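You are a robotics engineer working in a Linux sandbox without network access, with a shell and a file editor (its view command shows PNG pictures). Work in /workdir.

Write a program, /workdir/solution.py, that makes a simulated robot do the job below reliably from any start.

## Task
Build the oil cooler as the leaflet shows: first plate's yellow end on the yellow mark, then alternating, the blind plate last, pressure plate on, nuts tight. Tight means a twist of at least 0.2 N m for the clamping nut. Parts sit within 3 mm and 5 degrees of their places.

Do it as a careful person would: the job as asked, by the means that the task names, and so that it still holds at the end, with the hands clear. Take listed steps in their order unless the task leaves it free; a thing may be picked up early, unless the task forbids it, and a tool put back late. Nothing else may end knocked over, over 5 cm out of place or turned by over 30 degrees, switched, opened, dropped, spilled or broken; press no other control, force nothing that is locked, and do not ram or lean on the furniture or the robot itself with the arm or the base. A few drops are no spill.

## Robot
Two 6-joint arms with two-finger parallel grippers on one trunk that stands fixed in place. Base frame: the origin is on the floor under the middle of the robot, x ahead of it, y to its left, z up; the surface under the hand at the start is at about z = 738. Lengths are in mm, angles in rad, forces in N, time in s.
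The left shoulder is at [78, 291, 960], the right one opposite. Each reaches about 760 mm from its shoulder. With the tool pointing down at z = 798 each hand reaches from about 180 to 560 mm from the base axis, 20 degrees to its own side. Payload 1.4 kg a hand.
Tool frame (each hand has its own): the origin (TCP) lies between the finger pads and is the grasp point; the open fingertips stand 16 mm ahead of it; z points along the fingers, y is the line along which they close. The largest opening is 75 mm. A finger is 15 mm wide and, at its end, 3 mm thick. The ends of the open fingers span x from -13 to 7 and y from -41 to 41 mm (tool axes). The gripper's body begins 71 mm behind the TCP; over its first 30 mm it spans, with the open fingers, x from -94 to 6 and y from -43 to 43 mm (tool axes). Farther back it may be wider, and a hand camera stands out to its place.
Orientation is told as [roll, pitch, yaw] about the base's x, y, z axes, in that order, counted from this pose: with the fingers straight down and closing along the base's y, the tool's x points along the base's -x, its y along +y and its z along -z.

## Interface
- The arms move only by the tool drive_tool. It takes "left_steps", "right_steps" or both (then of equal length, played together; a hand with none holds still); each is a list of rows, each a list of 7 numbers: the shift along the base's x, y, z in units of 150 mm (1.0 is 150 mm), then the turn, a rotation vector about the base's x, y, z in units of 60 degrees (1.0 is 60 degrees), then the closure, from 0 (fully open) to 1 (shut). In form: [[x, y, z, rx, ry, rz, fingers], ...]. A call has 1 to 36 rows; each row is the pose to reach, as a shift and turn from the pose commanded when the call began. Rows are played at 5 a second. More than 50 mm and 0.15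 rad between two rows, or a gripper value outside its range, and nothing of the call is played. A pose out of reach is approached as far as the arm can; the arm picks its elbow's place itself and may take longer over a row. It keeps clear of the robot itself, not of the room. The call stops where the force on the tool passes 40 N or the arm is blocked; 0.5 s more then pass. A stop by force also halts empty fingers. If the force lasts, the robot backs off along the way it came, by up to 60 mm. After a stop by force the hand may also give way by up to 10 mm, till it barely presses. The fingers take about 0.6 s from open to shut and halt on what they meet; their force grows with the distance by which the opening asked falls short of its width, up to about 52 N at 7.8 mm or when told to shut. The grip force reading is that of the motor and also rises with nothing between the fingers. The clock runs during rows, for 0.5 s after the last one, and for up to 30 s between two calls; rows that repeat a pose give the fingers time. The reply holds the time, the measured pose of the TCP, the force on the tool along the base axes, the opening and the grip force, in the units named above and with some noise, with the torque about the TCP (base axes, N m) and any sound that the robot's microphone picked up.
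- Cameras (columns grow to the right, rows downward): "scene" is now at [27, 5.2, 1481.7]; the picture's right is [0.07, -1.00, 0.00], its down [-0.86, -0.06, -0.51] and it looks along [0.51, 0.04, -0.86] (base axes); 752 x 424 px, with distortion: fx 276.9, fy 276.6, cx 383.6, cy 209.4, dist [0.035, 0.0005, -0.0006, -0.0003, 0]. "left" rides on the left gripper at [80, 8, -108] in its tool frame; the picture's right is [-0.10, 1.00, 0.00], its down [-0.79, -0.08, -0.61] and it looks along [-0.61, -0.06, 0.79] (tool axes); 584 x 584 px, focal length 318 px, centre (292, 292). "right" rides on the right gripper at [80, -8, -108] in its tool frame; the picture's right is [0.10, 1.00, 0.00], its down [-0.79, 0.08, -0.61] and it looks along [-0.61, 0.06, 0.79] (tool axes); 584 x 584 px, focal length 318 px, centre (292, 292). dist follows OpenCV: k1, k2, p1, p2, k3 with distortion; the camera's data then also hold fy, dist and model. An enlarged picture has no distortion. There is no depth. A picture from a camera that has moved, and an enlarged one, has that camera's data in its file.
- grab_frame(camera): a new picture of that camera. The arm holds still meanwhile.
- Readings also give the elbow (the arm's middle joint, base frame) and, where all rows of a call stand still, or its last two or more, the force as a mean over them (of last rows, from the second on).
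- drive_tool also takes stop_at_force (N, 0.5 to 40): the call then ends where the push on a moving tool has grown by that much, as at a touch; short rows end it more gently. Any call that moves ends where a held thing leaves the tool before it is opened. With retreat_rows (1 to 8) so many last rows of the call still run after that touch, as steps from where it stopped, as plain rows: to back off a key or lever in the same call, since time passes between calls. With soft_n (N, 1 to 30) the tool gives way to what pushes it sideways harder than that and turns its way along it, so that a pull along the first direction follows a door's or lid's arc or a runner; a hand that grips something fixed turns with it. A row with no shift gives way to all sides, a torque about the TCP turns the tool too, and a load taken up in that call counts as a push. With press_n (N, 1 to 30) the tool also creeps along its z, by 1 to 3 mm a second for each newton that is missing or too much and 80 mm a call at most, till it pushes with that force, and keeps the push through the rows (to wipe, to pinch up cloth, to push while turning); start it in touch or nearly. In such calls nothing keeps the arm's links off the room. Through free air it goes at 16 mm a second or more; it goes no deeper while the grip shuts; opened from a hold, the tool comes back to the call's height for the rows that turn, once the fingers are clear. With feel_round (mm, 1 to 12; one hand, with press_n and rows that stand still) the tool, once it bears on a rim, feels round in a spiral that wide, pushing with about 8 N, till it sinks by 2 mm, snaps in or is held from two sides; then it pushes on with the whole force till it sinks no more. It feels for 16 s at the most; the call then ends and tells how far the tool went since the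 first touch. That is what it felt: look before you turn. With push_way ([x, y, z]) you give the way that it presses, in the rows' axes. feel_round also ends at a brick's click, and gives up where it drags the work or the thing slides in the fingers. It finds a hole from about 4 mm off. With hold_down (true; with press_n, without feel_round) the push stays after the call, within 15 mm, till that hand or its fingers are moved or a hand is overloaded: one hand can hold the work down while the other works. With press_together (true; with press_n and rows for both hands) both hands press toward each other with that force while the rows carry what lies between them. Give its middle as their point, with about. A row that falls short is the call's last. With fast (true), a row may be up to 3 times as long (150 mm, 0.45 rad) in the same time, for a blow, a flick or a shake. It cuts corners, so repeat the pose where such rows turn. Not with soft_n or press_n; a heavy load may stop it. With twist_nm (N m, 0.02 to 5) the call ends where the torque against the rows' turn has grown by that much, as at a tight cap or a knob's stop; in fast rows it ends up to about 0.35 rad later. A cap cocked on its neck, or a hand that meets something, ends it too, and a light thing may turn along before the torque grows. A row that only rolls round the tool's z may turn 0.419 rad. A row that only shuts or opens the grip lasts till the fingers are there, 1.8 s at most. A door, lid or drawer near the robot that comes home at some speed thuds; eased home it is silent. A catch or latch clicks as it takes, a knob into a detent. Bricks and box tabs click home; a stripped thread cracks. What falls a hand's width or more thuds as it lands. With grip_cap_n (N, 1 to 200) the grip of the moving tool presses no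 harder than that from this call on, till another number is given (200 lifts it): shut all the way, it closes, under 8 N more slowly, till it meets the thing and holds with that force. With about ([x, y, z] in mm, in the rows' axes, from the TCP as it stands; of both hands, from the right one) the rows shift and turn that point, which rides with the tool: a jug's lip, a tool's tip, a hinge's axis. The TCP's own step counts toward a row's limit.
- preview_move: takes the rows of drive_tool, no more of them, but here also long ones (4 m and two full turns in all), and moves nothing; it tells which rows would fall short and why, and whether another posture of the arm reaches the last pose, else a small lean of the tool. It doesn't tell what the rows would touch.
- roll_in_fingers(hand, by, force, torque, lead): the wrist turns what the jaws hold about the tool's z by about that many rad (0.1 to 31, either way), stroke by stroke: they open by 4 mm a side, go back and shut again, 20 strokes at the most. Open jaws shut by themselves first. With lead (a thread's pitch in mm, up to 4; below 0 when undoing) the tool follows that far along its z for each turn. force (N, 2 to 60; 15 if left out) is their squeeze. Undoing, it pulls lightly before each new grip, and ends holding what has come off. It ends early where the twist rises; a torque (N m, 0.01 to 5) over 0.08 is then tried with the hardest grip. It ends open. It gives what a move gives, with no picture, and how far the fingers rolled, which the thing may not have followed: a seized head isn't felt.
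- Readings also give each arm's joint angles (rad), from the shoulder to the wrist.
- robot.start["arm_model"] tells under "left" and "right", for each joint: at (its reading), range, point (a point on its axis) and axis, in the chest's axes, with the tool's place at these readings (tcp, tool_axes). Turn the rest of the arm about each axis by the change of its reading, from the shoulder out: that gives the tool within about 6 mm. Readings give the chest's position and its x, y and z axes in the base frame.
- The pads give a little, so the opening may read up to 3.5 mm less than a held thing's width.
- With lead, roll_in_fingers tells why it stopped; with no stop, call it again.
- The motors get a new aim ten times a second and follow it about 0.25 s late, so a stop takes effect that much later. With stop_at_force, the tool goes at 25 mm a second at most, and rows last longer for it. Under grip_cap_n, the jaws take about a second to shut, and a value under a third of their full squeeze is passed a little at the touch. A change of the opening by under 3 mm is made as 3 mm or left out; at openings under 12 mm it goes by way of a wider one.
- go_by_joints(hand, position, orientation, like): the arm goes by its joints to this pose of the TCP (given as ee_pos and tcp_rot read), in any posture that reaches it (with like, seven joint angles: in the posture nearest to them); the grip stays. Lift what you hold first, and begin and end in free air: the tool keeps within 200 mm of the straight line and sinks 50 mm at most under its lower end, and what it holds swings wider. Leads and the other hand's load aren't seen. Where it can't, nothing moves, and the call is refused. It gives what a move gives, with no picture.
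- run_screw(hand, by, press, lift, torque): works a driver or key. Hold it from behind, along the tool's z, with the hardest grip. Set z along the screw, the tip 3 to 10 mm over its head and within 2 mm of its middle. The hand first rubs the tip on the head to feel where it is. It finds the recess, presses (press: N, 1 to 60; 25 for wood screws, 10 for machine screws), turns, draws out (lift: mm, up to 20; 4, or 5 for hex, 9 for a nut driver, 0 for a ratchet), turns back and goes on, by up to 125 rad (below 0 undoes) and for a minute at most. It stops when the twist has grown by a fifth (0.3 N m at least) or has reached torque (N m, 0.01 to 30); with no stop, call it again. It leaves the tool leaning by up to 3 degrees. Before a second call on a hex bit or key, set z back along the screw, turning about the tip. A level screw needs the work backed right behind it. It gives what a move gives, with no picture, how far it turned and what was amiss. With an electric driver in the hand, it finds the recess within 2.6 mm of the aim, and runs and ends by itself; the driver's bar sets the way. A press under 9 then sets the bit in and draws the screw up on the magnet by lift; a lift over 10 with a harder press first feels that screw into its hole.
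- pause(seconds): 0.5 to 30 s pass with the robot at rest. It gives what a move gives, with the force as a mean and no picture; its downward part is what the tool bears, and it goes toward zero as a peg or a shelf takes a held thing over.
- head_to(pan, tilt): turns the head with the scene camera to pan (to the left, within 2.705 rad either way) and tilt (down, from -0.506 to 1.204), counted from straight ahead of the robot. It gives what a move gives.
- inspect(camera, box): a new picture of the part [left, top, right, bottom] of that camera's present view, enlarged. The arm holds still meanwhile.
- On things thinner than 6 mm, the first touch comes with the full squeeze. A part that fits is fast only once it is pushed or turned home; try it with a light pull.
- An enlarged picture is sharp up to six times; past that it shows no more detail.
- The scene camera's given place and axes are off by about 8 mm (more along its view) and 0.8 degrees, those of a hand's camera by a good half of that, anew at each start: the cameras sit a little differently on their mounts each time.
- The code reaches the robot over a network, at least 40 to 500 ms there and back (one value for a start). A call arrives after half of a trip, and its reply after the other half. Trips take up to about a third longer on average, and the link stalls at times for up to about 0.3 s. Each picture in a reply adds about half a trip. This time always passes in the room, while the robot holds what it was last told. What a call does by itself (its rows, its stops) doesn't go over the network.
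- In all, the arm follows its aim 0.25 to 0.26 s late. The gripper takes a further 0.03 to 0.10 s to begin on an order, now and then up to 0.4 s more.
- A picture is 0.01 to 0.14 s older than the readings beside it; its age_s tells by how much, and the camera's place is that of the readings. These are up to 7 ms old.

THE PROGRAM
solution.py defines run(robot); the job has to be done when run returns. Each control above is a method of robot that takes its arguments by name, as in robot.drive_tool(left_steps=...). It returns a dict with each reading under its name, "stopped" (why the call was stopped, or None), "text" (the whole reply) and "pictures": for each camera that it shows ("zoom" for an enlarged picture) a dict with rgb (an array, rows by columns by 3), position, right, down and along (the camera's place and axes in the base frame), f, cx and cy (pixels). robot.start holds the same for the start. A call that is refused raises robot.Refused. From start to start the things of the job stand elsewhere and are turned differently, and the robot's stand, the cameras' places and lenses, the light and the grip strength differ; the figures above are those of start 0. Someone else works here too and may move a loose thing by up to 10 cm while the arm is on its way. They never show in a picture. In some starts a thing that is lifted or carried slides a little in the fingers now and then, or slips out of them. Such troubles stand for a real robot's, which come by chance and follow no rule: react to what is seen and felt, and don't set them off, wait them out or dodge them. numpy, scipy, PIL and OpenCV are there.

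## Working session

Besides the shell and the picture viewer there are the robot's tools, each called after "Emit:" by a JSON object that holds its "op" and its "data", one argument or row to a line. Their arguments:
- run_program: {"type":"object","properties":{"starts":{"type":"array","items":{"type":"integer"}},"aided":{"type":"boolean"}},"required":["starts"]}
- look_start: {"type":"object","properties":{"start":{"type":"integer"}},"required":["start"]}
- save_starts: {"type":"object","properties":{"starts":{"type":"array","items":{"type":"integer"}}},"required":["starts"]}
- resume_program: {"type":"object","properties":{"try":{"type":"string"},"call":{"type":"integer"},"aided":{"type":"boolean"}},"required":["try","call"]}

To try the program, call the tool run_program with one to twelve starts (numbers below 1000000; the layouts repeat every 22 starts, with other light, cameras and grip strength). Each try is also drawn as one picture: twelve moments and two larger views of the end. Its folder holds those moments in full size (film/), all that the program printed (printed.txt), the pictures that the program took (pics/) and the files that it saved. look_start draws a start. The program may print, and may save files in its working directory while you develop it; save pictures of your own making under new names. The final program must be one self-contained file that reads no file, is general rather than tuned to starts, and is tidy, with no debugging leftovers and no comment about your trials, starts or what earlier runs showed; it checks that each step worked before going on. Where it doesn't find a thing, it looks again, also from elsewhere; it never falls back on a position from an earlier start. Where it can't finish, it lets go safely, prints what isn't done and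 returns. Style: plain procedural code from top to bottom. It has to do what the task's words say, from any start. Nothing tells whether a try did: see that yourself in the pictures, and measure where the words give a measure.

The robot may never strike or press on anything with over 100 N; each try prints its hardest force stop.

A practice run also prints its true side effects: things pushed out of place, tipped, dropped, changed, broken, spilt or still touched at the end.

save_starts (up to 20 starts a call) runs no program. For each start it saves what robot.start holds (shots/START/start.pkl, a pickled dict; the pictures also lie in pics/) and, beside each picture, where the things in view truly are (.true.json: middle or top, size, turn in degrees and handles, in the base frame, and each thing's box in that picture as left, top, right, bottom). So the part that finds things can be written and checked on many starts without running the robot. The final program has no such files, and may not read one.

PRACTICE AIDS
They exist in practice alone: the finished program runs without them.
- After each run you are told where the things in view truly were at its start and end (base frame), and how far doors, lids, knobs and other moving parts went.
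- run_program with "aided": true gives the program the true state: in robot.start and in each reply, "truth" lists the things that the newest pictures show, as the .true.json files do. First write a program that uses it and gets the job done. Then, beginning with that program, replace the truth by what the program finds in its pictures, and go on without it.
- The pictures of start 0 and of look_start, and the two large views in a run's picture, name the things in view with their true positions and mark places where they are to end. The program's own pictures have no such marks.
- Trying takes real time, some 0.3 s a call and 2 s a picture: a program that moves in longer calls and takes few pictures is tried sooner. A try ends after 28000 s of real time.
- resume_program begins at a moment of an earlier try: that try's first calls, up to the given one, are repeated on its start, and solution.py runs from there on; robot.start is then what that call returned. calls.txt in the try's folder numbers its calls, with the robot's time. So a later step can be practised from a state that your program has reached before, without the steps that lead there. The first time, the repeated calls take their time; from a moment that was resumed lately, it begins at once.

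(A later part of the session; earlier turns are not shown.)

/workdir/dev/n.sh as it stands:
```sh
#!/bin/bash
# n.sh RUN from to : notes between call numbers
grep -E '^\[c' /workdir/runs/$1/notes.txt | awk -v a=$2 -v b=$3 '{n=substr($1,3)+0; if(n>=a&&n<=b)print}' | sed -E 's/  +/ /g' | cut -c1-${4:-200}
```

```bash
cd /workdir && cat src/f_handling.py src/h_job.py src/z_debug.py
```

```text
# ---------------------------------------------------------------- handling the parts

def look_at_lying(hand, kind, T, radius):
    """The lying part near T as this hand's camera sees it."""
    pic, best = hand_picture(hand), (None, 0.6)
    for around in [raised(T, height) for height in (0, 6, -6)]:
        if best[1] < 0.8:
            found = [find_nut(pic, around, radius)] if kind == "nut" else find_lying(
                pic, kind, around, (radius, radius), np.arange(-9, 10, 3) * DEG, 2)
            best = max([best] + found, key=lambda part: part[1])
    note("lying", kind, best[0] is not None and gap(T, best[0]) * [1, 1, 1, 57, 57, 57], best[1])  #dbg
    if best[0] is None:
        raise Trouble(f"the {kind} is not where it was")
    return best[0]


def look_at_nut(hand, T):
    """The pose of a nut near T, from its bore in an enlarged picture, and the quality of the fit."""
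    camera = dict(arms[hand]["view"], pose=tool_pose(hand) @ arms[hand]["mount"])
    pic = hand_picture(hand, zoom_box(camera, T[:3, 3], 56))
    guesses = search_bores(pic, T, (14, 14), 2) + [raised(T, height) for height in (0, 2, -2, 4, -4)]
    return best_fit(pic, SHAPES["bore"], guesses, (5, 5, 5, 0.1, 0.1, 0.001))


def look_at_held(hand, kind):
    """Measures how the part sits in the fingers; tells by how many mm its rim has moved there."""
    arm, tool = arms[hand], tool_pose(hand)
    if arm["opening"] < arm["grip"]["width"] - 5:
        raise Trouble(f"the {kind} has left the fingers")
    if kind == "nut" and not arm["grip"]["final"]:
        return 0.0
    if kind == "nut":
        T, quality = look_at_nut(hand, tool @ inv(arm["hold"]))
    else:
        pic, pivot, slack = hand_picture(hand), pose([1, 0, TIP - 4]), (5, 5, 5, 0.1, 0.1, 0.1)
        guesses = [tool @ pivot @ pose(shift, ry(turn * DEG)) @ inv(pivot) @ inv(arm["hold"])
                   for shift in ((0, 0, 0), (0, 0, 4), (7, 0, 0), (-7, 0, 0)) for turn in (0, 5, -5, 12, -12)]
        unmoved = fit(pic, SHAPES[kind], guesses[0], slack, (4, 3, 2, 2))
        T, quality = max(unmoved, best_fit(pic, SHAPES[kind], guesses, slack), key=lambda result: result[1])
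    hold = inv(T) @ tool_pose(hand)
    change = gap(inv(arm["hold"]), inv(hold))
    note("held", kind, change * [1, 1, 1, 57, 57, 57], quality, arm["opening"])  #dbg
    trace("held", kind=kind, T=T, cam=tool_pose(hand) @ arm["mount"], tool=tool, q=quality)  #dbg
    if quality < 0.6:
        raise Unseen(f"the {kind} is not seen in the fingers")
    arm["hold"] = hold
    return norm(change[:3]) + (13 if kind == "nut" else 90) * norm(change[3:])


def look_at_base(pic, near, top):
    """The base's pose as a camera finds it from where it is now: roughly with the top part's help, then without."""
    for hand, arm in arms.items():
        if arm["grip"]:
            pic = mask_out(pic, tool_pose(hand) @ inv(arm["hold"]), corners(*BODIES[arm["taken"][0]][0]))
    slack, model = (8, 8, 6, 0.015, 0.015, 0.03), base_shape(top, False)
    shifts = sorted(itertools.product(range(-18, 19, 6), (-6, 0, 6), (0,)), key=norm)
    base, _ = best_fit(pic, base_shape(top), [pose(shift) @ near for shift in shifts], slack, (24, 16, 10, 6, 4))
    base, _ = fit(pic, model, base, slack, (8, 6, 4, 3, 2, 2))
    shifts = 2 * np.vstack([np.zeros(3), np.eye(3), -np.eye(3)])
    base, quality = best_fit(pic, model, [base @ pose(shift) for shift in shifts], slack, (6, 4, 3, 2, 2))
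    note("base", gap(world["base"], base) * [1, 1, 1, 57, 57, 57], quality)  #dbg
    trace("base", T=base, cam=pic["pose"], near=near, top=top, taken=list(world["studs taken"]), q=quality)  #dbg
    if quality < 0.5:
        raise Unseen("the base is not seen in its place")
    return base


def home_in(hand, T, tool, look):
    """Takes the tool to its pose in the frame of a thing near T, and looks until it is there. Gives the thing's pose.

    What is found that way holds in that posture, however far the arm lies off its readings."""
    for _ in range(4):
        settle(hand, within_reach(hand, T @ tool), (2, 3, 1))
        T = look(T)
        if miss(hand, T @ tool)[0] < 3.5:
            break
    return T


def sight_seat(hand, kind, grip, seats):
    """The base's pose as the empty hand sees it from where it will hold a part over its seat, hiding the base."""
    def look(near):
        return look_at_base(hand_picture(hand), near, world["top"])

    _, seat, roll = seating(hand, kind, grip["hold"], seats)
    tool = over_seat(pose(), seat, ON_TIPS[kind] + 5, roll) @ grip["hold"]
    travel(hand, within_reach(hand, raised(world["base"] @ tool, 40)), carry_height(kind))
    return home_in(hand, look(world["base"]), tool, look)


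def pick(hand, kind, part, grip):
    arm, T = arms[hand], part["pose"]
    arm["failed"].append(T @ grip["hold"])      # taken back once the fingers have closed on the part

    def above(height):
        return T @ pose(height * grip["up"]) @ grip["hold"]

    def look(near, radius=12):
        seen = part["pose"] = look_at_lying(hand, kind, near, radius)
        if spare_reach(hand, seen @ grip["hold"]) < -3.5 or not is_clear(hand, grip, seen, obstacles(part), -2):
            note("MOVED", spare_reach(hand, seen @ grip["hold"]))  #dbg
            raise Moved(f"the {kind} does not lie where this hand can take it")
        return seen

    travel(hand, within_reach(hand, stepped_back(above(45), 25 * grip["final"]), T[:3, 3]), carry_height(kind))
    T = look(T, 28)
    for _ in range(4):
        T = home_in(hand, T, inv(T) @ above(22), look)
        settle(hand, above(11), (1.2, 2.5, 0.7))
        follow(hand, [above(7), above(3), above(0)])
        for _ in range(2):
            if miss(hand, above(0))[1] > 1.5:
                follow(hand, [above(0)])
        note("down", miss(hand, above(0)), spare_reach(hand, above(0)))  #dbg
        if np.all(miss(hand, above(0))[:2] < 3):
            break
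    else:
        raise Trouble(f"the fingers did not get down beside the {kind}")
    set_fingers(hand, 0)
    note("shut", arm["opening"], grip["width"])  #dbg
    if not -4 < arm["opening"] - grip["width"] < 2.5:
        raise Trouble(f"the fingers did not close on the {kind}")
    arm.update(grip=grip, hold=inv(T) @ tool_pose(hand), load=WEIGHTS[kind], taken=(kind, T))
    arm["failed"].pop()
    world["parts"][kind] = [other for other in world["parts"][kind] if other is not part]
    move(hand, within_reach(hand, raised(tool_pose(hand), 20)), 7)
    look_at_held(hand, kind)


def stepped_back(tool, distance):
    """The tool's pose shifted level, toward its camera's side."""
    return pose(distance * unit(tool[:3, 0] * [1, 1, 0])) @ tool


def carry_height(kind):
    return world["base"][2, 3] + PIN_HEIGHT + (55 if kind == "cover" else 45)


def let_go(hand):
    arm = arms[hand]
    set_fingers(hand, arm["grip"]["opening"])
    arm.update(grip=None, load=0.0)


def rise(hand, height=None):
    """Draws the fingers out upward and lifts the hand to a height, or clear of the cooler's pins."""
    now = tool_pose(hand)
    lift = (height or carry_height("nut") - 12) - now[2, 3]
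    if lift > 8:
        out = pose(min(lift, 24) * unit([0, 0, 1] - now[2, 1] * now[:3, 1])) @ now
        path = between(now, out, 8) + between(out, raised(out, max(0, lift - 24)), 15)
        follow(hand, [within_reach(hand, T, T[:3, 3]) for T in path])


def withdraw(hand):
    rise(hand)
    park(hand)


def make_ready(hand, opening):
    """Gives a hand the room to work; its fingers take this opening as it moves on."""
    withdraw(OTHER[hand])
    rise(hand)
    arms[hand]["closure"] = 1 - opening / 75


def cooler_picture():
    for hand in SIDE:
        withdraw(hand)
    return scene_picture(world["base"][:3, 3] + [0, 0, 20], 380)


def put_down(hand, kind, T):
    """Carries the held part to T and leaves it there. A plate, which an ear holds less surely, is carried low."""
    arm = arms[hand]
    now = tool_pose(hand) @ inv(arm["hold"])
    path = kind == "plate" and low_way(hand, arm["grip"], arm["hold"], now, raised(T, 18), obstacles())
    note("low way", bool(path))  #dbg
    if path:
        follow(hand, path)
    else:
        travel(hand, within_reach(hand, raised(T, 30) @ arm["hold"]), carry_height(kind))
    with contextlib.suppress(Unseen):
        look_at_held(hand, kind)
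    settle(hand, raised(T, 14) @ arm["hold"], (3, 5, 1))
    follow(hand, [raised(T, height) @ arm["hold"] for height in (8, 4, 1, -2)])
    let_go(hand)
    rise(hand, T[2, 3] + 45)


def stack_part(hand, base, kind, seats):
    """Lowers the held plate or cover along the pins onto the stack."""
    arm, on_tips = arms[hand], ON_TIPS[kind]
    _, seat, roll = seating(hand, kind, arm["hold"], seats)

    def tool_at(height):
        return pose([shift, 0, 0]) @ over_seat(base, seat, height, roll) @ arm["hold"]

    for shift in (0, 0, 3, -3):
        travel(hand, within_reach(hand, tool_at(on_tips + 16)), carry_height(kind))
        look_at_held(hand, kind)
        settle(hand, tool_at(on_tips + 5), (0.9, 2.5, 0.5))
        note("hover", miss(hand, tool_at(on_tips + 5)), spare_reach(hand, tool_at(on_tips + 5)), roll / DEG, shift)  #dbg
        follow(hand, [tool_at(height) for height in on_tips - np.arange(0, 17, 4)])
        moved = look_at_held(hand, kind)
        note("on pins", moved, gap(over_seat(base, seat, on_tips - 16, roll), tool_pose(hand) @ inv(arm["hold"])) * [1, 1, 1, 57, 57, 57])  #dbg
        if moved < 5 and miss(hand, tool_at(on_tips - 16))[1] < 7:
            break
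    else:
        raise Trouble(f"the {kind} does not go onto the pins")
    on_pins, roll = tool_at(on_tips - 16), seating(hand, kind, arm["hold"], [seat], seat[2, 3] + 8)[2]
    tips = apply(inv(base) @ tool_at(0), hand_points(hand, arm["grip"]["opening"]))[:, 2].min()
    lowest = seat[2, 3] + max(-3, -1 - tips)
    follow(hand, between(on_pins, tool_at(lowest), 7))
    note("low", lowest - seat[2, 3], miss(hand, tool_at(lowest)))  #dbg
    let_go(hand)
    rise(hand)
    move(hand, within_reach(hand, raised(stepped_back(tool_pose(hand), 70), 20)))
    if not is_seated(hand_picture(hand), kind, seat):
        raise Trouble(f"the {kind} is not in its seat")


def is_seated(pic, kind, seat):
    """Whether the picture shows the plate or cover in its seat; if so, it is the cooler's new top."""
    try:
        base = look_at_base(pic, world["base"], (kind, seat))
    except Unseen:
        return False
    (T, quality), (_, turned) = [fit(pic, SHAPES[kind], base @ seat @ pose(R=rz(turn)), (5, 5, 5, 0.05, 0.05, 0.05),
                                     (8, 5, 3, 2, 2)) for turn in (0, np.pi)]
    higher, distance = gap(base @ seat, T)[2], norm((pic["pose"] - T)[:3, 3])
    off = gap(base @ seat, along_sight(pic, T, -higher))
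    note("SEATED?", off * [1, 1, 0, 57, 57, 57] + [0, 0, higher, 0, 0, 0], quality, turned, truth("plate", base[:3, 3] + [0, 0, 70]))  #dbg
    trace("seated", kind=kind, T=T, cam=pic["pose"], q=quality)  #dbg
    seated = (quality > max(0.6, turned if kind == "plate" else 0)
              and norm(off[:2]) < 3 and abs(higher) < 2 + distance / 300 and norm(off[3:]) < 3 * DEG)
    if seated:
        world["top"] = kind, nudge(seat, off * [1, 1, 0, 0, 0, 1]) if kind == "plate" else seat
    return seated


# ---------------------------------------------------------------- the job

def clear_hands():
    """Puts back what a hand still holds, and takes both hands away."""
    keep_readings(world["robot"].pause(seconds=0.5))
    for hand, arm in arms.items():
        if arm["grip"] and arm["opening"] > arm["grip"]["width"] - 5:
            with contextlib.suppress(Trouble):
                put_down(hand, *arm["taken"])
        arm.update(grip=None, load=0.0)
        if not is_parked(hand):
            set_fingers(hand, min(75, arm["opening"] + 10))
            withdraw(hand)


def persist(step, *arguments):
    """Does a step. After any trouble it frees the hands, looks over the table anew and tries again."""
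    missing = False
    for attempt in range(10):
        try:
            if attempt:
                clear_hands()
                survey(by_hand=missing or attempt > 2)
            return step(*arguments, attempt)
        except Trouble as trouble:
            print(f"Looking again: {trouble}.")
            note("TROUBLE", trouble, truth(""))  #dbg
            missing = isinstance(trouble, Missing)
    raise Trouble("the step failed ten times")


def take(kind, blind, seats):
    """Gets a part into a hand that can bring it onto one of the seats; gives that hand and the base as it sees it."""
    for _ in range(8):
        parts = [part for part in world["parts"][kind] if part["blind"] == blind]
        part, hand, grip, rest = next_move(kind, parts, seats)
        note("PLAN", kind, seats[0][:3, 3], part["pose"], hand, grip["hold"], rest if rest is not None else "")  #dbg
        make_ready(hand, grip["opening"])
        base = sight_seat(hand, kind, grip, seats) if rest is None else None
        try:
            pick(hand, kind, part, grip)
        except Moved:
            continue
        if rest is None:
            return hand, base
        put_down(hand, kind, rest)
        world["parts"][kind].append(dict(part, pose=rest))
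        if kind == "nut":
            survey()
    raise Trouble(f"the {kind} did not come within reach")


def fit_plate(kind, blind, seats, attempt):
    if attempt:
        pic = cooler_picture()
        if any(is_seated(pic, kind, seat) for seat in seats):
            return
    stack_part(*take(kind, blind, seats), kind, seats)


def fit_nut(stud, attempt):
    seats = [nut_seat(stud, turn * DEG) for turn in range(0, 360, 15)]
    if stud not in world["studs taken"]:
        set_nut_on(*take("nut", False, seats), seats)
        world["studs taken"].append(stud)
    run_nut_down(stud)


def tighten_nuts(attempt):
    """Goes round the nuts crosswise until all of them are found tight, since each of them eases the others."""
    for stud in STUDS if attempt else ():
        fit_nut(stud, attempt)
    if not any(all([tighten_nut(stud) for stud in STUDS]) for _ in range(4)):
        raise Trouble("the nuts do not stay tight")
    pic = cooler_picture()
    if max(gap_under_nut(pic, stud) for stud in STUDS) > 1.5:
        raise Trouble("a nut is not down on the pressure plate")


def get_ready():
    for hand in SIDE:
        park(hand)
    find_base()
    calibrate()
    map_clutter(survey())
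    plates, covers = [[part["pose"] for part in world["parts"][kind]] for kind in ("plate", "cover")]
    spots = [(A + B)[:2, 3] / 2 for A, B in itertools.combinations(plates, 2) if norm((A - B)[:2, 3]) < 100]
    spots += [apply(T, [x, 0, 0])[:2] for T in covers for x in (-70, 0, 70)]
    world["rests"] = dict(plate=[raised(levelled(T), world["table"] + PLATE_ON_RAILS - T[2, 3]) for T in plates],
                          cover=covers, nut=[pose([*spot, world["table"] + NUT_HEIGHT]) for spot in spots])


def run(robot):
    begin(robot)
    steps = [("finding the parts", get_ready, ())]
    for k in range(9):
        seat = pose([0, 0, (k + 0.5) * PLATE_STEP], rz(k * np.pi))
        name = f"channel plate {k + 1}" if k < 8 else "the blind plate"
        steps.append((name, persist, (fit_plate, "plate", k == 8, [seat])))
    seats = [pose([0, 0, COVER_TOP], rz(turn)) for turn in (0, np.pi)]
    steps.append(("the pressure plate", persist, (fit_plate, "cover", False, seats)))
    back_first = sorted(STUDS, key=lambda stud: stud[1])
    steps += [(f"nut {k + 1}", persist, (fit_nut, stud)) for k, stud in enumerate(back_first)]
    steps.append(("tightening the nuts", persist, (tighten_nuts,)))
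    steps = steps[resumed(robot):]  #dbg
    try:
        while steps:
            _, step, arguments = steps[0]
            step(*arguments)
            del steps[0]
            checkpoint(16 - len(steps))  #dbg
    except (Trouble, robot.Refused) as trouble:
        print(f"Stopped: {trouble}. Not done: {', '.join(step[0] for step in steps)}.")
    try:
        clear_hands()
    except (Trouble, robot.Refused) as trouble:
        print(f"The hands could not be taken away: {trouble}.")
    fetch_picture("scene"); note("FINAL", truth("plate"), truth("nut"))  #dbg

# ---- development only
import pickle, time, traceback
np.set_printoptions(suppress=True, linewidth=250, precision=2)
DBG = dict(calls=[], pics=[], trace=[], n=0, t0=time.time(), truth=None, last=None)
def fmt(a):
    if isinstance(a, (float, np.floating)): return "%.2f" % a
    if isinstance(a, np.ndarray) and a.shape == (4, 4): return str(np.r_[a[:3, 3], Rotation.from_matrix(a[:3, :3]).as_euler("xyz") / DEG])
    if isinstance(a, (list, tuple)): return "(" + ", ".join(fmt(b) for b in a) + ")"
    return str(a)
def note(*a):
    with open("notes.txt", "a") as f: print("[c%d p%d %ds]" % (DBG["n"], len(DBG["pics"]) - 1, time.time() - DBG["t0"]), *[fmt(b) for b in a], file=f)
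def trace(tag, **k): DBG["trace"].append(dict(tag=tag, call=DBG["n"], pic=len(DBG["pics"]) - 1, **k))
def checkpoint(name, **k):
    pickle.dump(({a: b for a, b in world.items() if a != "robot"}, arms, k), open("state_%s.pkl" % name, "wb")); note("CHECKPOINT", name)
def restore(robot, path):
    w, a, k = pickle.load(open(path, "rb")); world.update(w, robot=robot); arms.update(a); return k
RESUME = None
_begin = begin
def begin(robot):
    if RESUME is None: _begin(robot)
def resumed(robot):
    if RESUME is None: return 0
    restore(robot, "/workdir/runs/%s/state_%d.pkl" % RESUME[:2]); DBG["n"] = RESUME[2]; return RESUME[1]
def truth(name, near=None):
    t = [x for x in DBG["truth"] or [] if name in x["name"]]
    if near is not None and t: t = [min(t, key=lambda x: norm(np.array(x["centre"]) - near))]
    return [(x["centre"], x["yaw"], x["tilt"]) for x in t]
class Spy:
    def __init__(self, robot): self.r = robot; self.start = robot.start; self.Refused = robot.Refused
    def __getattr__(self, name):
        def call(**k):
            r = getattr(self.r, name)(**k); DBG["n"] += 1
            if r.get("truth"): DBG["truth"] = r["truth"]
            if "time_s" in r: DBG["last"] = r
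            DBG["calls"].append((name, k, {a: b for a, b in r.items() if a != "pictures"}))
            if "sound" in r["text"] or "heard" in r["text"]: note("SOUND", [l for l in r["text"].split("\n") if "sound" in l or "heard" in l])
            for p in r.get("pictures", {}).values():
                DBG["pics"].append(dict(p, rgb=cv2.imencode(".jpg", p["rgb"][..., ::-1], [1, 96, cv2.IMWRITE_JPEG_SAMPLING_FACTOR, cv2.IMWRITE_JPEG_SAMPLING_FACTOR_444])[1], cam=k.get("camera"), call=DBG["n"], truth=r.get("truth"), opening={h: a.get("opening") for h, a in arms.items()}))
            return r
        return call
_run = run
def run(robot):
    try: _run(Spy(robot))
    except Exception: note(traceback.format_exc()); print(traceback.format_exc()[-700:])
    note("END", DBG["last"] and DBG["last"]["time_s"])
    pickle.dump(dict(DBG, arms=arms, world={a: b for a, b in world.items() if a != "robot"}), open("dbg.pkl", "wb"))
```

```bash
cd /workdir && ls -la runs/039_start112 | head -40; grep -nE 'PLAN|TROUBLE|CHECKPOINT|low way|SOUND|MOVED' runs/039_start112/notes.txt | sed -E 's/  +/ /g' | cut -c1-260 | tail -40
```

```text
total 135684
drwxr-xr-x   4 agent agent     4096 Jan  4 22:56 .
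drwxr-xr-x 146 agent agent     4096 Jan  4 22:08 ..
-rw-r--r--   1 agent agent    16726 Jan  1  1970 calls.txt
-rw-r--r--   1 agent agent   157043 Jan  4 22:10 clutter.png
-rw-r--r--   1 agent agent 54976653 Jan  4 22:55 dbg.pkl
drwxr-xr-x   2 agent agent     4096 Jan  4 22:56 film
-rw-r--r--   1 agent agent  1389275 Jan  1  1970 film.png
-rw-r--r--   1 agent agent    74363 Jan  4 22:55 notes.txt
drwxr-xr-x   2 agent agent    28672 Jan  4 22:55 pics
-rw-r--r--   1 agent agent      948 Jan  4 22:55 printed.txt
-rw-r--r--   1 agent agent    83870 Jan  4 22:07 solution.py
-rw-r--r--   1 agent agent  9129304 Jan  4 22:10 state_1.pkl
-rw-r--r--   1 agent agent  9129637 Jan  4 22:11 state_2.pkl
-rw-r--r--   1 agent agent  9129626 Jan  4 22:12 state_3.pkl
-rw-r--r--   1 agent agent  9129457 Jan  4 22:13 state_4.pkl
-rw-r--r--   1 agent agent  9129622 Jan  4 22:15 state_5.pkl
-rw-r--r--   1 agent agent  9129453 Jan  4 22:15 state_6.pkl
-rw-r--r--   1 agent agent  9129284 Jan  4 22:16 state_7.pkl
-rw-r--r--   1 agent agent  9129115 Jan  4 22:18 state_8.pkl
-rw-r--r--   1 agent agent  9128945 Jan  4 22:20 state_9.pkl
114:[c129 p58 294s] CHECKPOINT 3
115:[c129 p58 294s] PLAN plate [ 0. 0. 10.] [371.4 323.77 760.76 -0.05 0.12 91.77] left [ 4.49 -0. 6.49 180. 26. -0. ] 
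130:[c156 p66 335s] CHECKPOINT 4
131:[c156 p66 339s] PLAN plate [ 0. 0. 14.] [ 391.15 -156.83 761.97 0.03 0.01 100.53] right [ 3.27 -0. 6.9 180. 20. -0. ] [ 391.14 -156.81 761.03 0. 0. -79.47]
137:[c172 p69 361s] low way False
139:[c178 p70 379s] PLAN plate [ 0. 0. 14.] [ 391.14 -156.81 761.03 0. 0. -79.47] left [ -5.48 0. 6.06 180. 31. 180. ] 
154:[c205 p78 423s] CHECKPOINT 5
155:[c205 p78 423s] PLAN plate [ 0. 0. 18.] [ 477.63 -140.87 761.83 -0.01 -0.04 100.55] left [ 5.48 0.7 2.97 174.17 30.87 -3. ] 
170:[c229 p86 460s] CHECKPOINT 6
171:[c229 p86 463s] PLAN plate [ 0. 0. 22.] [ 564.26 -124.91 761.42 -0.03 -0.04 100.58] right [-90.55 17.2 6.29 180. 10. -0. ] [ 391.14 -156.81 761.03 0. 0. -79.47]
177:[c242 p89 481s] low way False
179:[c248 p90 498s] PLAN plate [ 0. 0. 22.] [ 391.14 -156.81 761.03 0. 0. -79.47] left [ -5.48 0. 6.06 180. 31. 180. ] 
194:[c274 p98 538s] CHECKPOINT 7
195:[c274 p98 541s] PLAN plate [ 0. 0. 26.] [635.38 332.26 760.23 -0.08 0.05 91.83] left [ 88.43 18.8 3.06 -169.37 19.68 -176.38] [547.42 329.48 761.03 0. 0. 91.78]
201:[c294 p101 562s] low way True
203:[c299 p102 571s] PLAN plate [ 0. 0. 26.] [547.42 329.48 761.03 0. 0. 91.78] left [ 4.49 -0. 6.49 180. 26. -0. ] 
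218:[c329 p110 613s] CHECKPOINT 8
219:[c329 p110 614s] PLAN plate [ 0. 0. 30.] [ 650.57 -108.88 761.48 0.01 -0.02 100.58] right [-90.55 19.89 2.29 161.74 9.51 -3.12] [ 477.61 -140.87 761.03 0. 0. 100.56]
225:[c345 p113 633s] low way True
227:[c351 p114 648s] PLAN plate [ 0. 0. 30.] [ 477.61 -140.87 761.03 0. 0. 100.56] right [ 3.27 -0. 6.9 180. 20. -0. ] [ 391.14 -156.81 761.03 0. 0. -79.47]
233:[c367 p117 667s] low way False
235:[c373 p118 686s] PLAN plate [ 0. 0. 30.] [ 391.14 -156.81 761.03 0. 0. -79.47] left [ -5.48 0. 6.06 180. 31. 180. ] 
250:[c400 p126 735s] CHECKPOINT 9
251:[c400 p126 736s] PLAN plate [ 0. 0. 34.] [645.27 118.88 760.11 -0.06 -0. 100.6 ] left [ 98.72 17.2 4.15 180. -30. 180. ] [459.33 326.58 761.03 0. 0. 91.76]
257:[c412 p129 752s] low way True
280:[c413 p129 754s] TROUBLE the left arm was stopped: stopped in row 6 (left hand): the held thing left the tool; the commanded pose is now the measured one (((533.00, 105.00, 806.00), -85.00, 0), ((532.00, 104.00, 802.00), 95.00, 0), ((532.00, 104.00, 798.00
289:[c425 p137 788s] TROUBLE no plate was found that a hand can get at (((533.00, 105.00, 806.00), -85.00, 0), ((532.00, 104.00, 802.00), 95.00, 0), ((532.00, 104.00, 798.00), -85.00, 0), ((532.00, 105.00, 822.00), -85.00, 0), ((533.00, 105.00, 810.00), 95.00,
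343:[c461 p166 1106s] TROUBLE no plate was found that a hand can get at (((533.00, 105.00, 806.00), -85.00, 0), ((532.00, 104.00, 802.00), 95.00, 0), ((532.00, 104.00, 798.00), -85.00, 0), ((532.00, 105.00, 822.00), -85.00, 0), ((533.00, 105.00, 810.00), 95.00
392:[c497 p195 1400s] TROUBLE no plate was found that a hand can get at (((533.00, 105.00, 806.00), -85.00, 0), ((532.00, 104.00, 802.00), 95.00, 0), ((532.00, 104.00, 798.00), -85.00, 0), ((532.00, 105.00, 822.00), -85.00, 0), ((533.00, 105.00, 810.00), 95.00
440:[c531 p222 1682s] TROUBLE no plate was found that a hand can get at (((533.00, 105.00, 806.00), -85.00, 0), ((532.00, 104.00, 802.00), 95.00, 0), ((532.00, 104.00, 798.00), -85.00, 0), ((532.00, 105.00, 822.00), -85.00, 0), ((533.00, 105.00, 810.00), 95.00
489:[c566 p250 1937s] TROUBLE no plate was found that a hand can get at (((533.00, 105.00, 806.00), -85.00, 0), ((532.00, 104.00, 802.00), 95.00, 0), ((532.00, 104.00, 798.00), -85.00, 0), ((532.00, 105.00, 822.00), -85.00, 0), ((533.00, 105.00, 810.00), 95.00
539:[c601 p278 2161s] TROUBLE no plate was found that a hand can get at (((533.00, 105.00, 806.00), -85.00, 0), ((532.00, 104.00, 802.00), 95.00, 0), ((532.00, 104.00, 798.00), -85.00, 0), ((532.00, 105.00, 822.00), -85.00, 0), ((533.00, 105.00, 810.00), 95.00
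591:[c638 p308 2397s] PLAN plate [ 0. 0. 34.] [642.97 183.15 762.09 -0.14 0. 100.84] left [ 96.85 17.2 5.22 180. -20. 180. ] [459.33 326.58 761.03 0. 0. 91.76]
601:[c672 p313 2433s] TROUBLE the fingers did not get down beside the plate (((533.00, 105.00, 806.00), -85.00, 0), ((532.00, 104.00, 802.00), 95.00, 0), ((532.00, 104.00, 798.00), -85.00, 0), ((532.00, 105.00, 822.00), -85.00, 0), ((533.00, 105.00, 810.00), 9
642:[c708 p339 2635s] PLAN plate [ 0. 0. 34.] [642.89 183.17 761.52 -0.12 0.01 99.78] left [ 92.7 17.98 5.2 -176. 0. -180. ] [547.42 329.48 761.03 0. 0. 91.78]
644:[c710 p340 2640s] MOVED 6.21
645:[c710 p340 2644s] TROUBLE no plate was found that a hand can get at (((533.00, 105.00, 806.00), -85.00, 0), ((532.00, 104.00, 802.00), 95.00, 0), ((532.00, 104.00, 798.00), -85.00, 0), ((532.00, 105.00, 822.00), -85.00, 0), ((533.00, 105.00, 810.00), 95.00
687:[c747 p367 2855s] PLAN plate [ 0. 0. 34.] [643.07 183.39 761.56 -0.14 0.01 99.82] left [ 92.7 17.98 5.2 -176. 0. -180. ] [547.42 329.48 761.03 0. 0. 91.78]
689:[c749 p368 2860s] MOVED 6.08
690:[c749 p368 2864s] TROUBLE no plate was found that a hand can get at (((533.00, 105.00, 806.00), -85.00, 0), ((532.00, 104.00, 802.00), 95.00, 0), ((532.00, 104.00, 798.00), -85.00, 0), ((532.00, 105.00, 822.00), -85.00, 0), ((533.00, 105.00, 810.00), 95.00
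```

View /workdir/runs/039_start112/film.png

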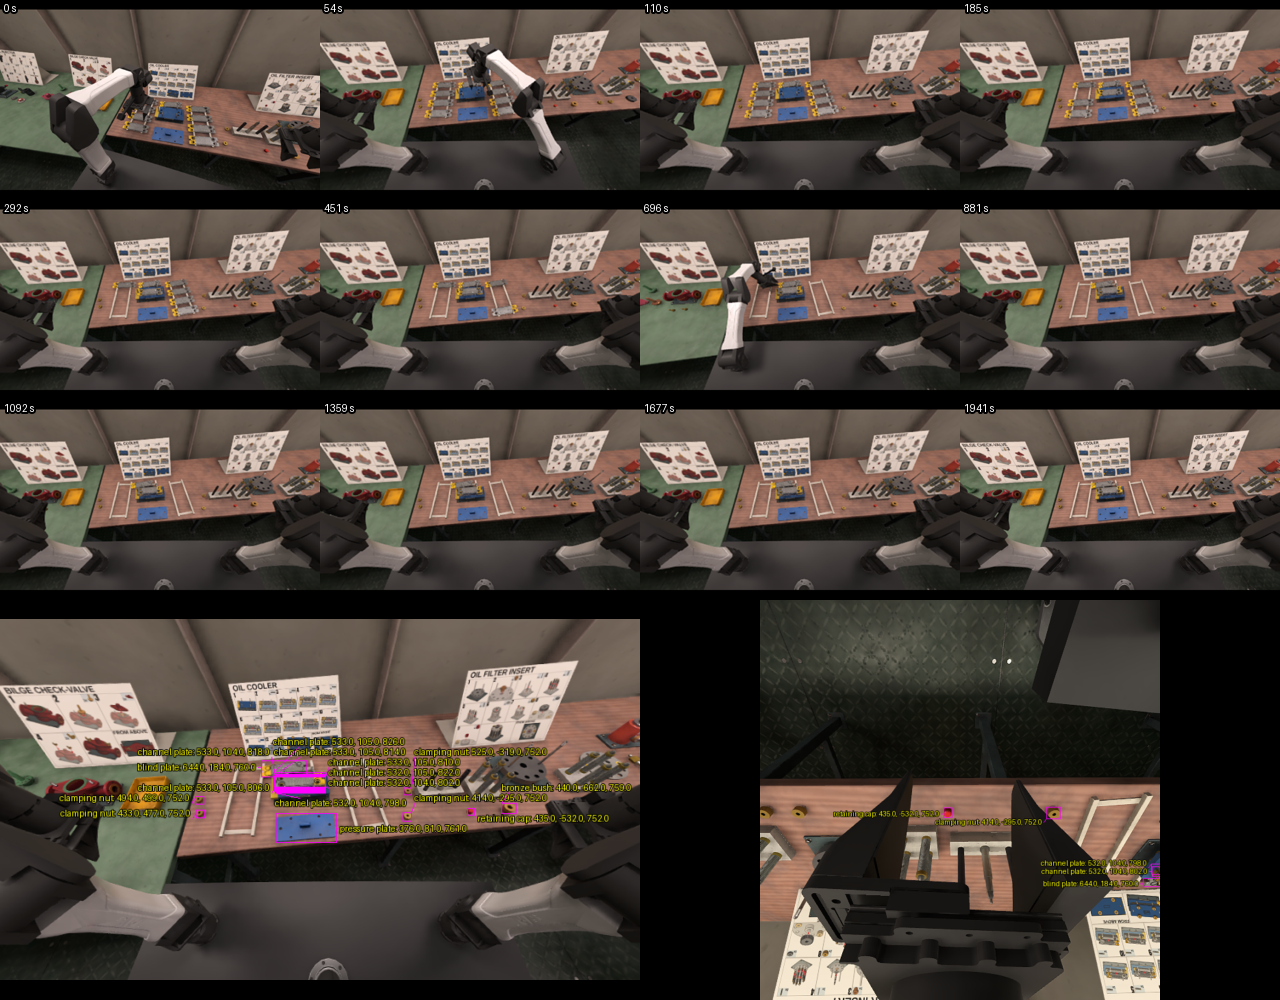

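```bash
cd /workdir && dev/n.sh 039_start112 400 426 330 | grep -v sighting; dev/n.sh 039_start112 636 712 250 | grep -v sighting; cat dev/show.py dev/t97.py
```

```text
[c400 p126 735s] base [-0.86 1.34 -0.15 0.28 0.17 -0.27] 0.86
[c400 p126 735s] SEATED? [-0.21 0.86 -0.45 0.14 -0.21 0.04] 0.93 0.51 (((533.00, 105.00, 826.00), 95.00, 0))
[c400 p126 735s] CHECKPOINT 9
[c400 p126 736s] PLAN plate [ 0. 0. 34.] [645.27 118.88 760.11 -0.06 -0. 100.6 ] left [ 98.72 17.2 4.15 180. -30. 180. ] [459.33 326.58 761.03 0. 0. 91.76]
[c402 p127 743s] lying plate [-1.98 1.48 -0.92 0. -0.11 -0.34] 0.95
[c405 p128 745s] lying plate [ 1.44 -0.75 0.59 -0.02 -0.08 0.16] 0.95
[c409 p128 748s] down [0.26 0.75 0.23] 9.25
[c410 p128 749s] shut 22.30 23.60
[c412 p129 752s] held plate [ 0.65 0.45 -0.19 -0.02 -0.35 0.44] 0.94 22.30
[c412 p129 752s] low way True
[c413 p129 754s] STOPPED left time_s: 710.1
[c413 p129 754s] TROUBLE the left arm was stopped: stopped in row 6 (left hand): the held thing left the tool; the commanded pose is now the measured one (((533.00, 105.00, 806.00), -85.00, 0), ((532.00, 104.00, 802.00), 95.00, 0), ((532.00, 104.00, 798.00), -85.00, 0), ((532.00, 105.00, 822.00), -85.00, 0), ((533.00, 105.00, 81
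[c424 p136 780s] SURVEY ((plate, (([641.72 184.58 760.17 -0.09 0.02 100.96], True))), (cover, (([373.62 80.71 752.92 -0.18 0.08 94.94], False))), (nut, (([ 413.12 -295.47 760.55 0.05 0.06 -0. ], False), ([ 525.24 -318.86 760.33 0.11 0.07 0. ], False), ([490.68 498.42 760.56 -0.17 0.26 0. ], False), ([430.29 476.21 760.41 -0.18 0
[c424 p136 780s] TRUE (((433.00, 477.00, 752.00), 38.00, 0), ((494.00, 499.00, 752.00), -89.00, 0), ((414.00, -295.00, 752.00), -110.00, 0), ((525.00, -319.00, 752.00), -86.00, 0)) ()
[c425 p137 783s] base [-0.02 0.48 0.26 0.18 -0.08 0.1 ] 0.83
[c425 p137 783s] SEATED? [-0.11 2.78 -1.44 0.51 0.39 -0.19] 0.42 0.88 (((533.00, 105.00, 826.00), 95.00, 0))
[c425 p137 788s] TROUBLE no plate was found that a hand can get at (((533.00, 105.00, 806.00), -85.00, 0), ((532.00, 104.00, 802.00), 95.00, 0), ((532.00, 104.00, 798.00), -85.00, 0), ((532.00, 105.00, 822.00), -85.00, 0), ((533.00, 105.00, 810.00), 95.00, 0), ((533.00, 105.00, 814.00), -85.00, 0), ((533.00, 104.00, 818.00), 95.
[c637 p307 2380s] SURVEY ((plate, (([642.97 183.15 762.09 -0.14 0. 100.84], True))), (cover, (([373.61 80.72 752.93 -0.18 0.08 94.94], False))), (nut, (([ 413.18 -295.51 760.46 0.04 0.04 -0. ], False), ([ 525.3 -318.9 760.24 0.11 0.07 0. ], False), (
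[c637 p307 2380s] TRUE (((433.00, 477.00, 752.00), 38.00, 0), ((494.00, 499.00, 752.00), -89.00, 0), ((414.00, -295.00, 752.00), -110.00, 0), ((525.00, -319.00, 752.00), -86.00, 0)) ()
[c638 p308 2394s] base [-0.02 0.49 0.26 0.21 -0.08 0.1 ] 0.83
[c638 p308 2394s] SEATED? [-0.13 2.78 -1.49 0.47 0.35 -0.16] 0.42 0.88 (((533.00, 105.00, 826.00), 95.00, 0))
[c638 p308 2397s] PLAN plate [ 0. 0. 34.] [642.97 183.15 762.09 -0.14 0. 100.84] left [ 96.85 17.2 5.22 180. -20. 180. ] [459.33 326.58 761.03 0. 0. 91.76]
[c640 p309 2402s] lying plate [ 0.18 0.97 -2.69 -0.01 -0.05 -0.1 ] 0.95
[c642 p310 2404s] lying plate [ 1.33 -0.49 -0.39 0.01 -0.05 0.1 ] 0.94
[c648 p310 2410s] down [1.15 7.92 0.67] 1.03
[c653 p311 2414s] lying plate [-0.88 0.53 1.16 -0.02 -0.04 1.61] 0.94
[c658 p311 2420s] down [1.93 7.26 0.71] 7.54
[c661 p312 2422s] lying plate [-1.13 0.96 0. -0.02 -0.03 -0.11] 0.93
[c666 p312 2427s] down [0.79 7.34 0.53] 8.05
[c668 p313 2429s] lying plate [ 1.48 -0.45 0.03 -0.01 -0.02 0.14] 0.94
[c672 p313 2433s] down [2.17 6.96 0.54] 8.22
[c672 p313 2433s] TROUBLE the fingers did not get down beside the plate (((533.00, 105.00, 806.00), -85.00, 0), ((532.00, 104.00, 802.00), 95.00, 0), ((532.00, 104.00, 798.00), -85.00, 0), ((532.00, 105.00, 822.00), -85.00, 0), ((533.00, 105.00, 810.
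[c707 p338 2616s] SURVEY ((plate, (([642.89 183.17 761.52 -0.12 0.01 99.78], True))), (cover, (([373.62 80.71 752.92 -0.18 0.08 94.94], False))), (nut, (([ 413.14 -295.49 760.52 0.05 0.04 -0. ], False), ([ 525.25 -318.86 760.32 0.15 0.07 0. ], False)
[c707 p338 2616s] TRUE (((433.00, 477.00, 752.00), 38.00, 0), ((494.00, 499.00, 752.00), -89.00, 0), ((414.00, -295.00, 752.00), -110.00, 0), ((525.00, -319.00, 752.00), -86.00, 0)) ()
[c708 p339 2631s] base [-0.02 0.48 0.26 0.2 -0.08 0.1 ] 0.83
[c708 p339 2631s] SEATED? [-0.15 2.79 -1.64 0.47 0.4 -0.19] 0.43 0.88 (((533.00, 105.00, 826.00), 95.00, 0))
[c708 p339 2635s] PLAN plate [ 0. 0. 34.] [642.89 183.17 761.52 -0.12 0.01 99.78] left [ 92.7 17.98 5.2 -176. 0. -180. ] [547.42 329.48 761.03 0. 0. 91.78]
[c710 p340 2640s] lying plate [ 0.23 0.32 -2.37 0.05 -0.11 0.02] 0.94
[c710 p340 2640s] MOVED 6.21
[c710 p340 2644s] TROUBLE no plate was found that a hand can get at (((533.00, 105.00, 806.00), -85.00, 0), ((532.00, 104.00, 802.00), 95.00, 0), ((532.00, 104.00, 798.00), -85.00, 0), ((532.00, 105.00, 822.00), -85.00, 0), ((533.00, 105.00, 810.00),
from w import *
ims=[];lab=[]
for a in sys.argv[1:-2]:
    run,I=a.split('=');D=dbg(run)
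    for i in ([int(a) for a in I.split(',')] if ':' not in I else range(*[int(a) for a in I.split(':')])): ims.append(rgb(D,i));lab.append('%s %d'%(run[9:],i))
sheet(ims,int(sys.argv[-2]),'a.png',float(sys.argv[-1]),lab)
exec(open('w.py').read())
w,a,k=pickle.load(open('/workdir/runs/038_start104/state_9.pkl','rb'));world.update(w);arms.update(a)
for h in SIDE:
  for r in (2.15,-2.15):
    T=forward(h,[.4,.85,.87,1.3,1.8,r]);U=within_reach(h,T);print(np.array(reserves(h,T)),np.array(reserves(h,U)),gap(T,U))
```

```bash
cd /workdir/dev && cat w.py | head -40; python show.py 039_start112=127,129,309,310,311,340 3 0.75
```

```text
# loads the solution's modules into one namespace for offline tests
import glob,pickle,time,sys
for f in sorted(glob.glob('/workdir/src/[a-y]_*.py')): exec(compile(open(f).read(),f,'exec'))
from u import load,sheet
np.set_printoptions(suppress=True,linewidth=200,precision=2)
def note(*a,**k): pass
def draw(pic,model,T,im=None,k=1):
    im=cv2.resize(pic['rgb'],None,fx=k,fy=k,interpolation=cv2.INTER_CUBIC) if im is None else im
    C=inv(pic['pose'])@T
    m=match(pic,model,C,2)
    if m:
      for u,f,w in zip(pixels(pic,apply(C,m[0])),m[2],m[3]):
        cv2.circle(im,tuple(int(x) for x in np.round(((u+.5)*k-.5)*4)),4,(0,255,0) if w>.5 and norm(u-f)<1 else (255,0,0),-1,cv2.LINE_AA,2)
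    return im
def dbg(run):
    D=pickle.load(open(glob.glob('/workdir/runs/%s*/dbg.pkl'%run)[0] if 'start' not in run else '/workdir/runs/%s/dbg.pkl'%run,'rb'));return D
def rgb(D,i): return np.ascontiguousarray(cv2.imdecode(D['pics'][i]['rgb'],1)[...,::-1])
def trace(*a,**k): pass
def hpic(D,i):
    p=dict(D['pics'][i],rgb=rgb(D,i));h=p['cam']
    if h=='scene': return prepare(p,D['world']['scene']['pose'])
    arms.update(D['arms']);a=arms[h];a['play']=0;a['read']=camera_pose(p)@inv(a['given mount']);tool=tool_pose(h);a['opening']=p['opening'][h]
    return mask_gripper(prepare(p,tool@a['mount']),tool,p['opening'][h])
```

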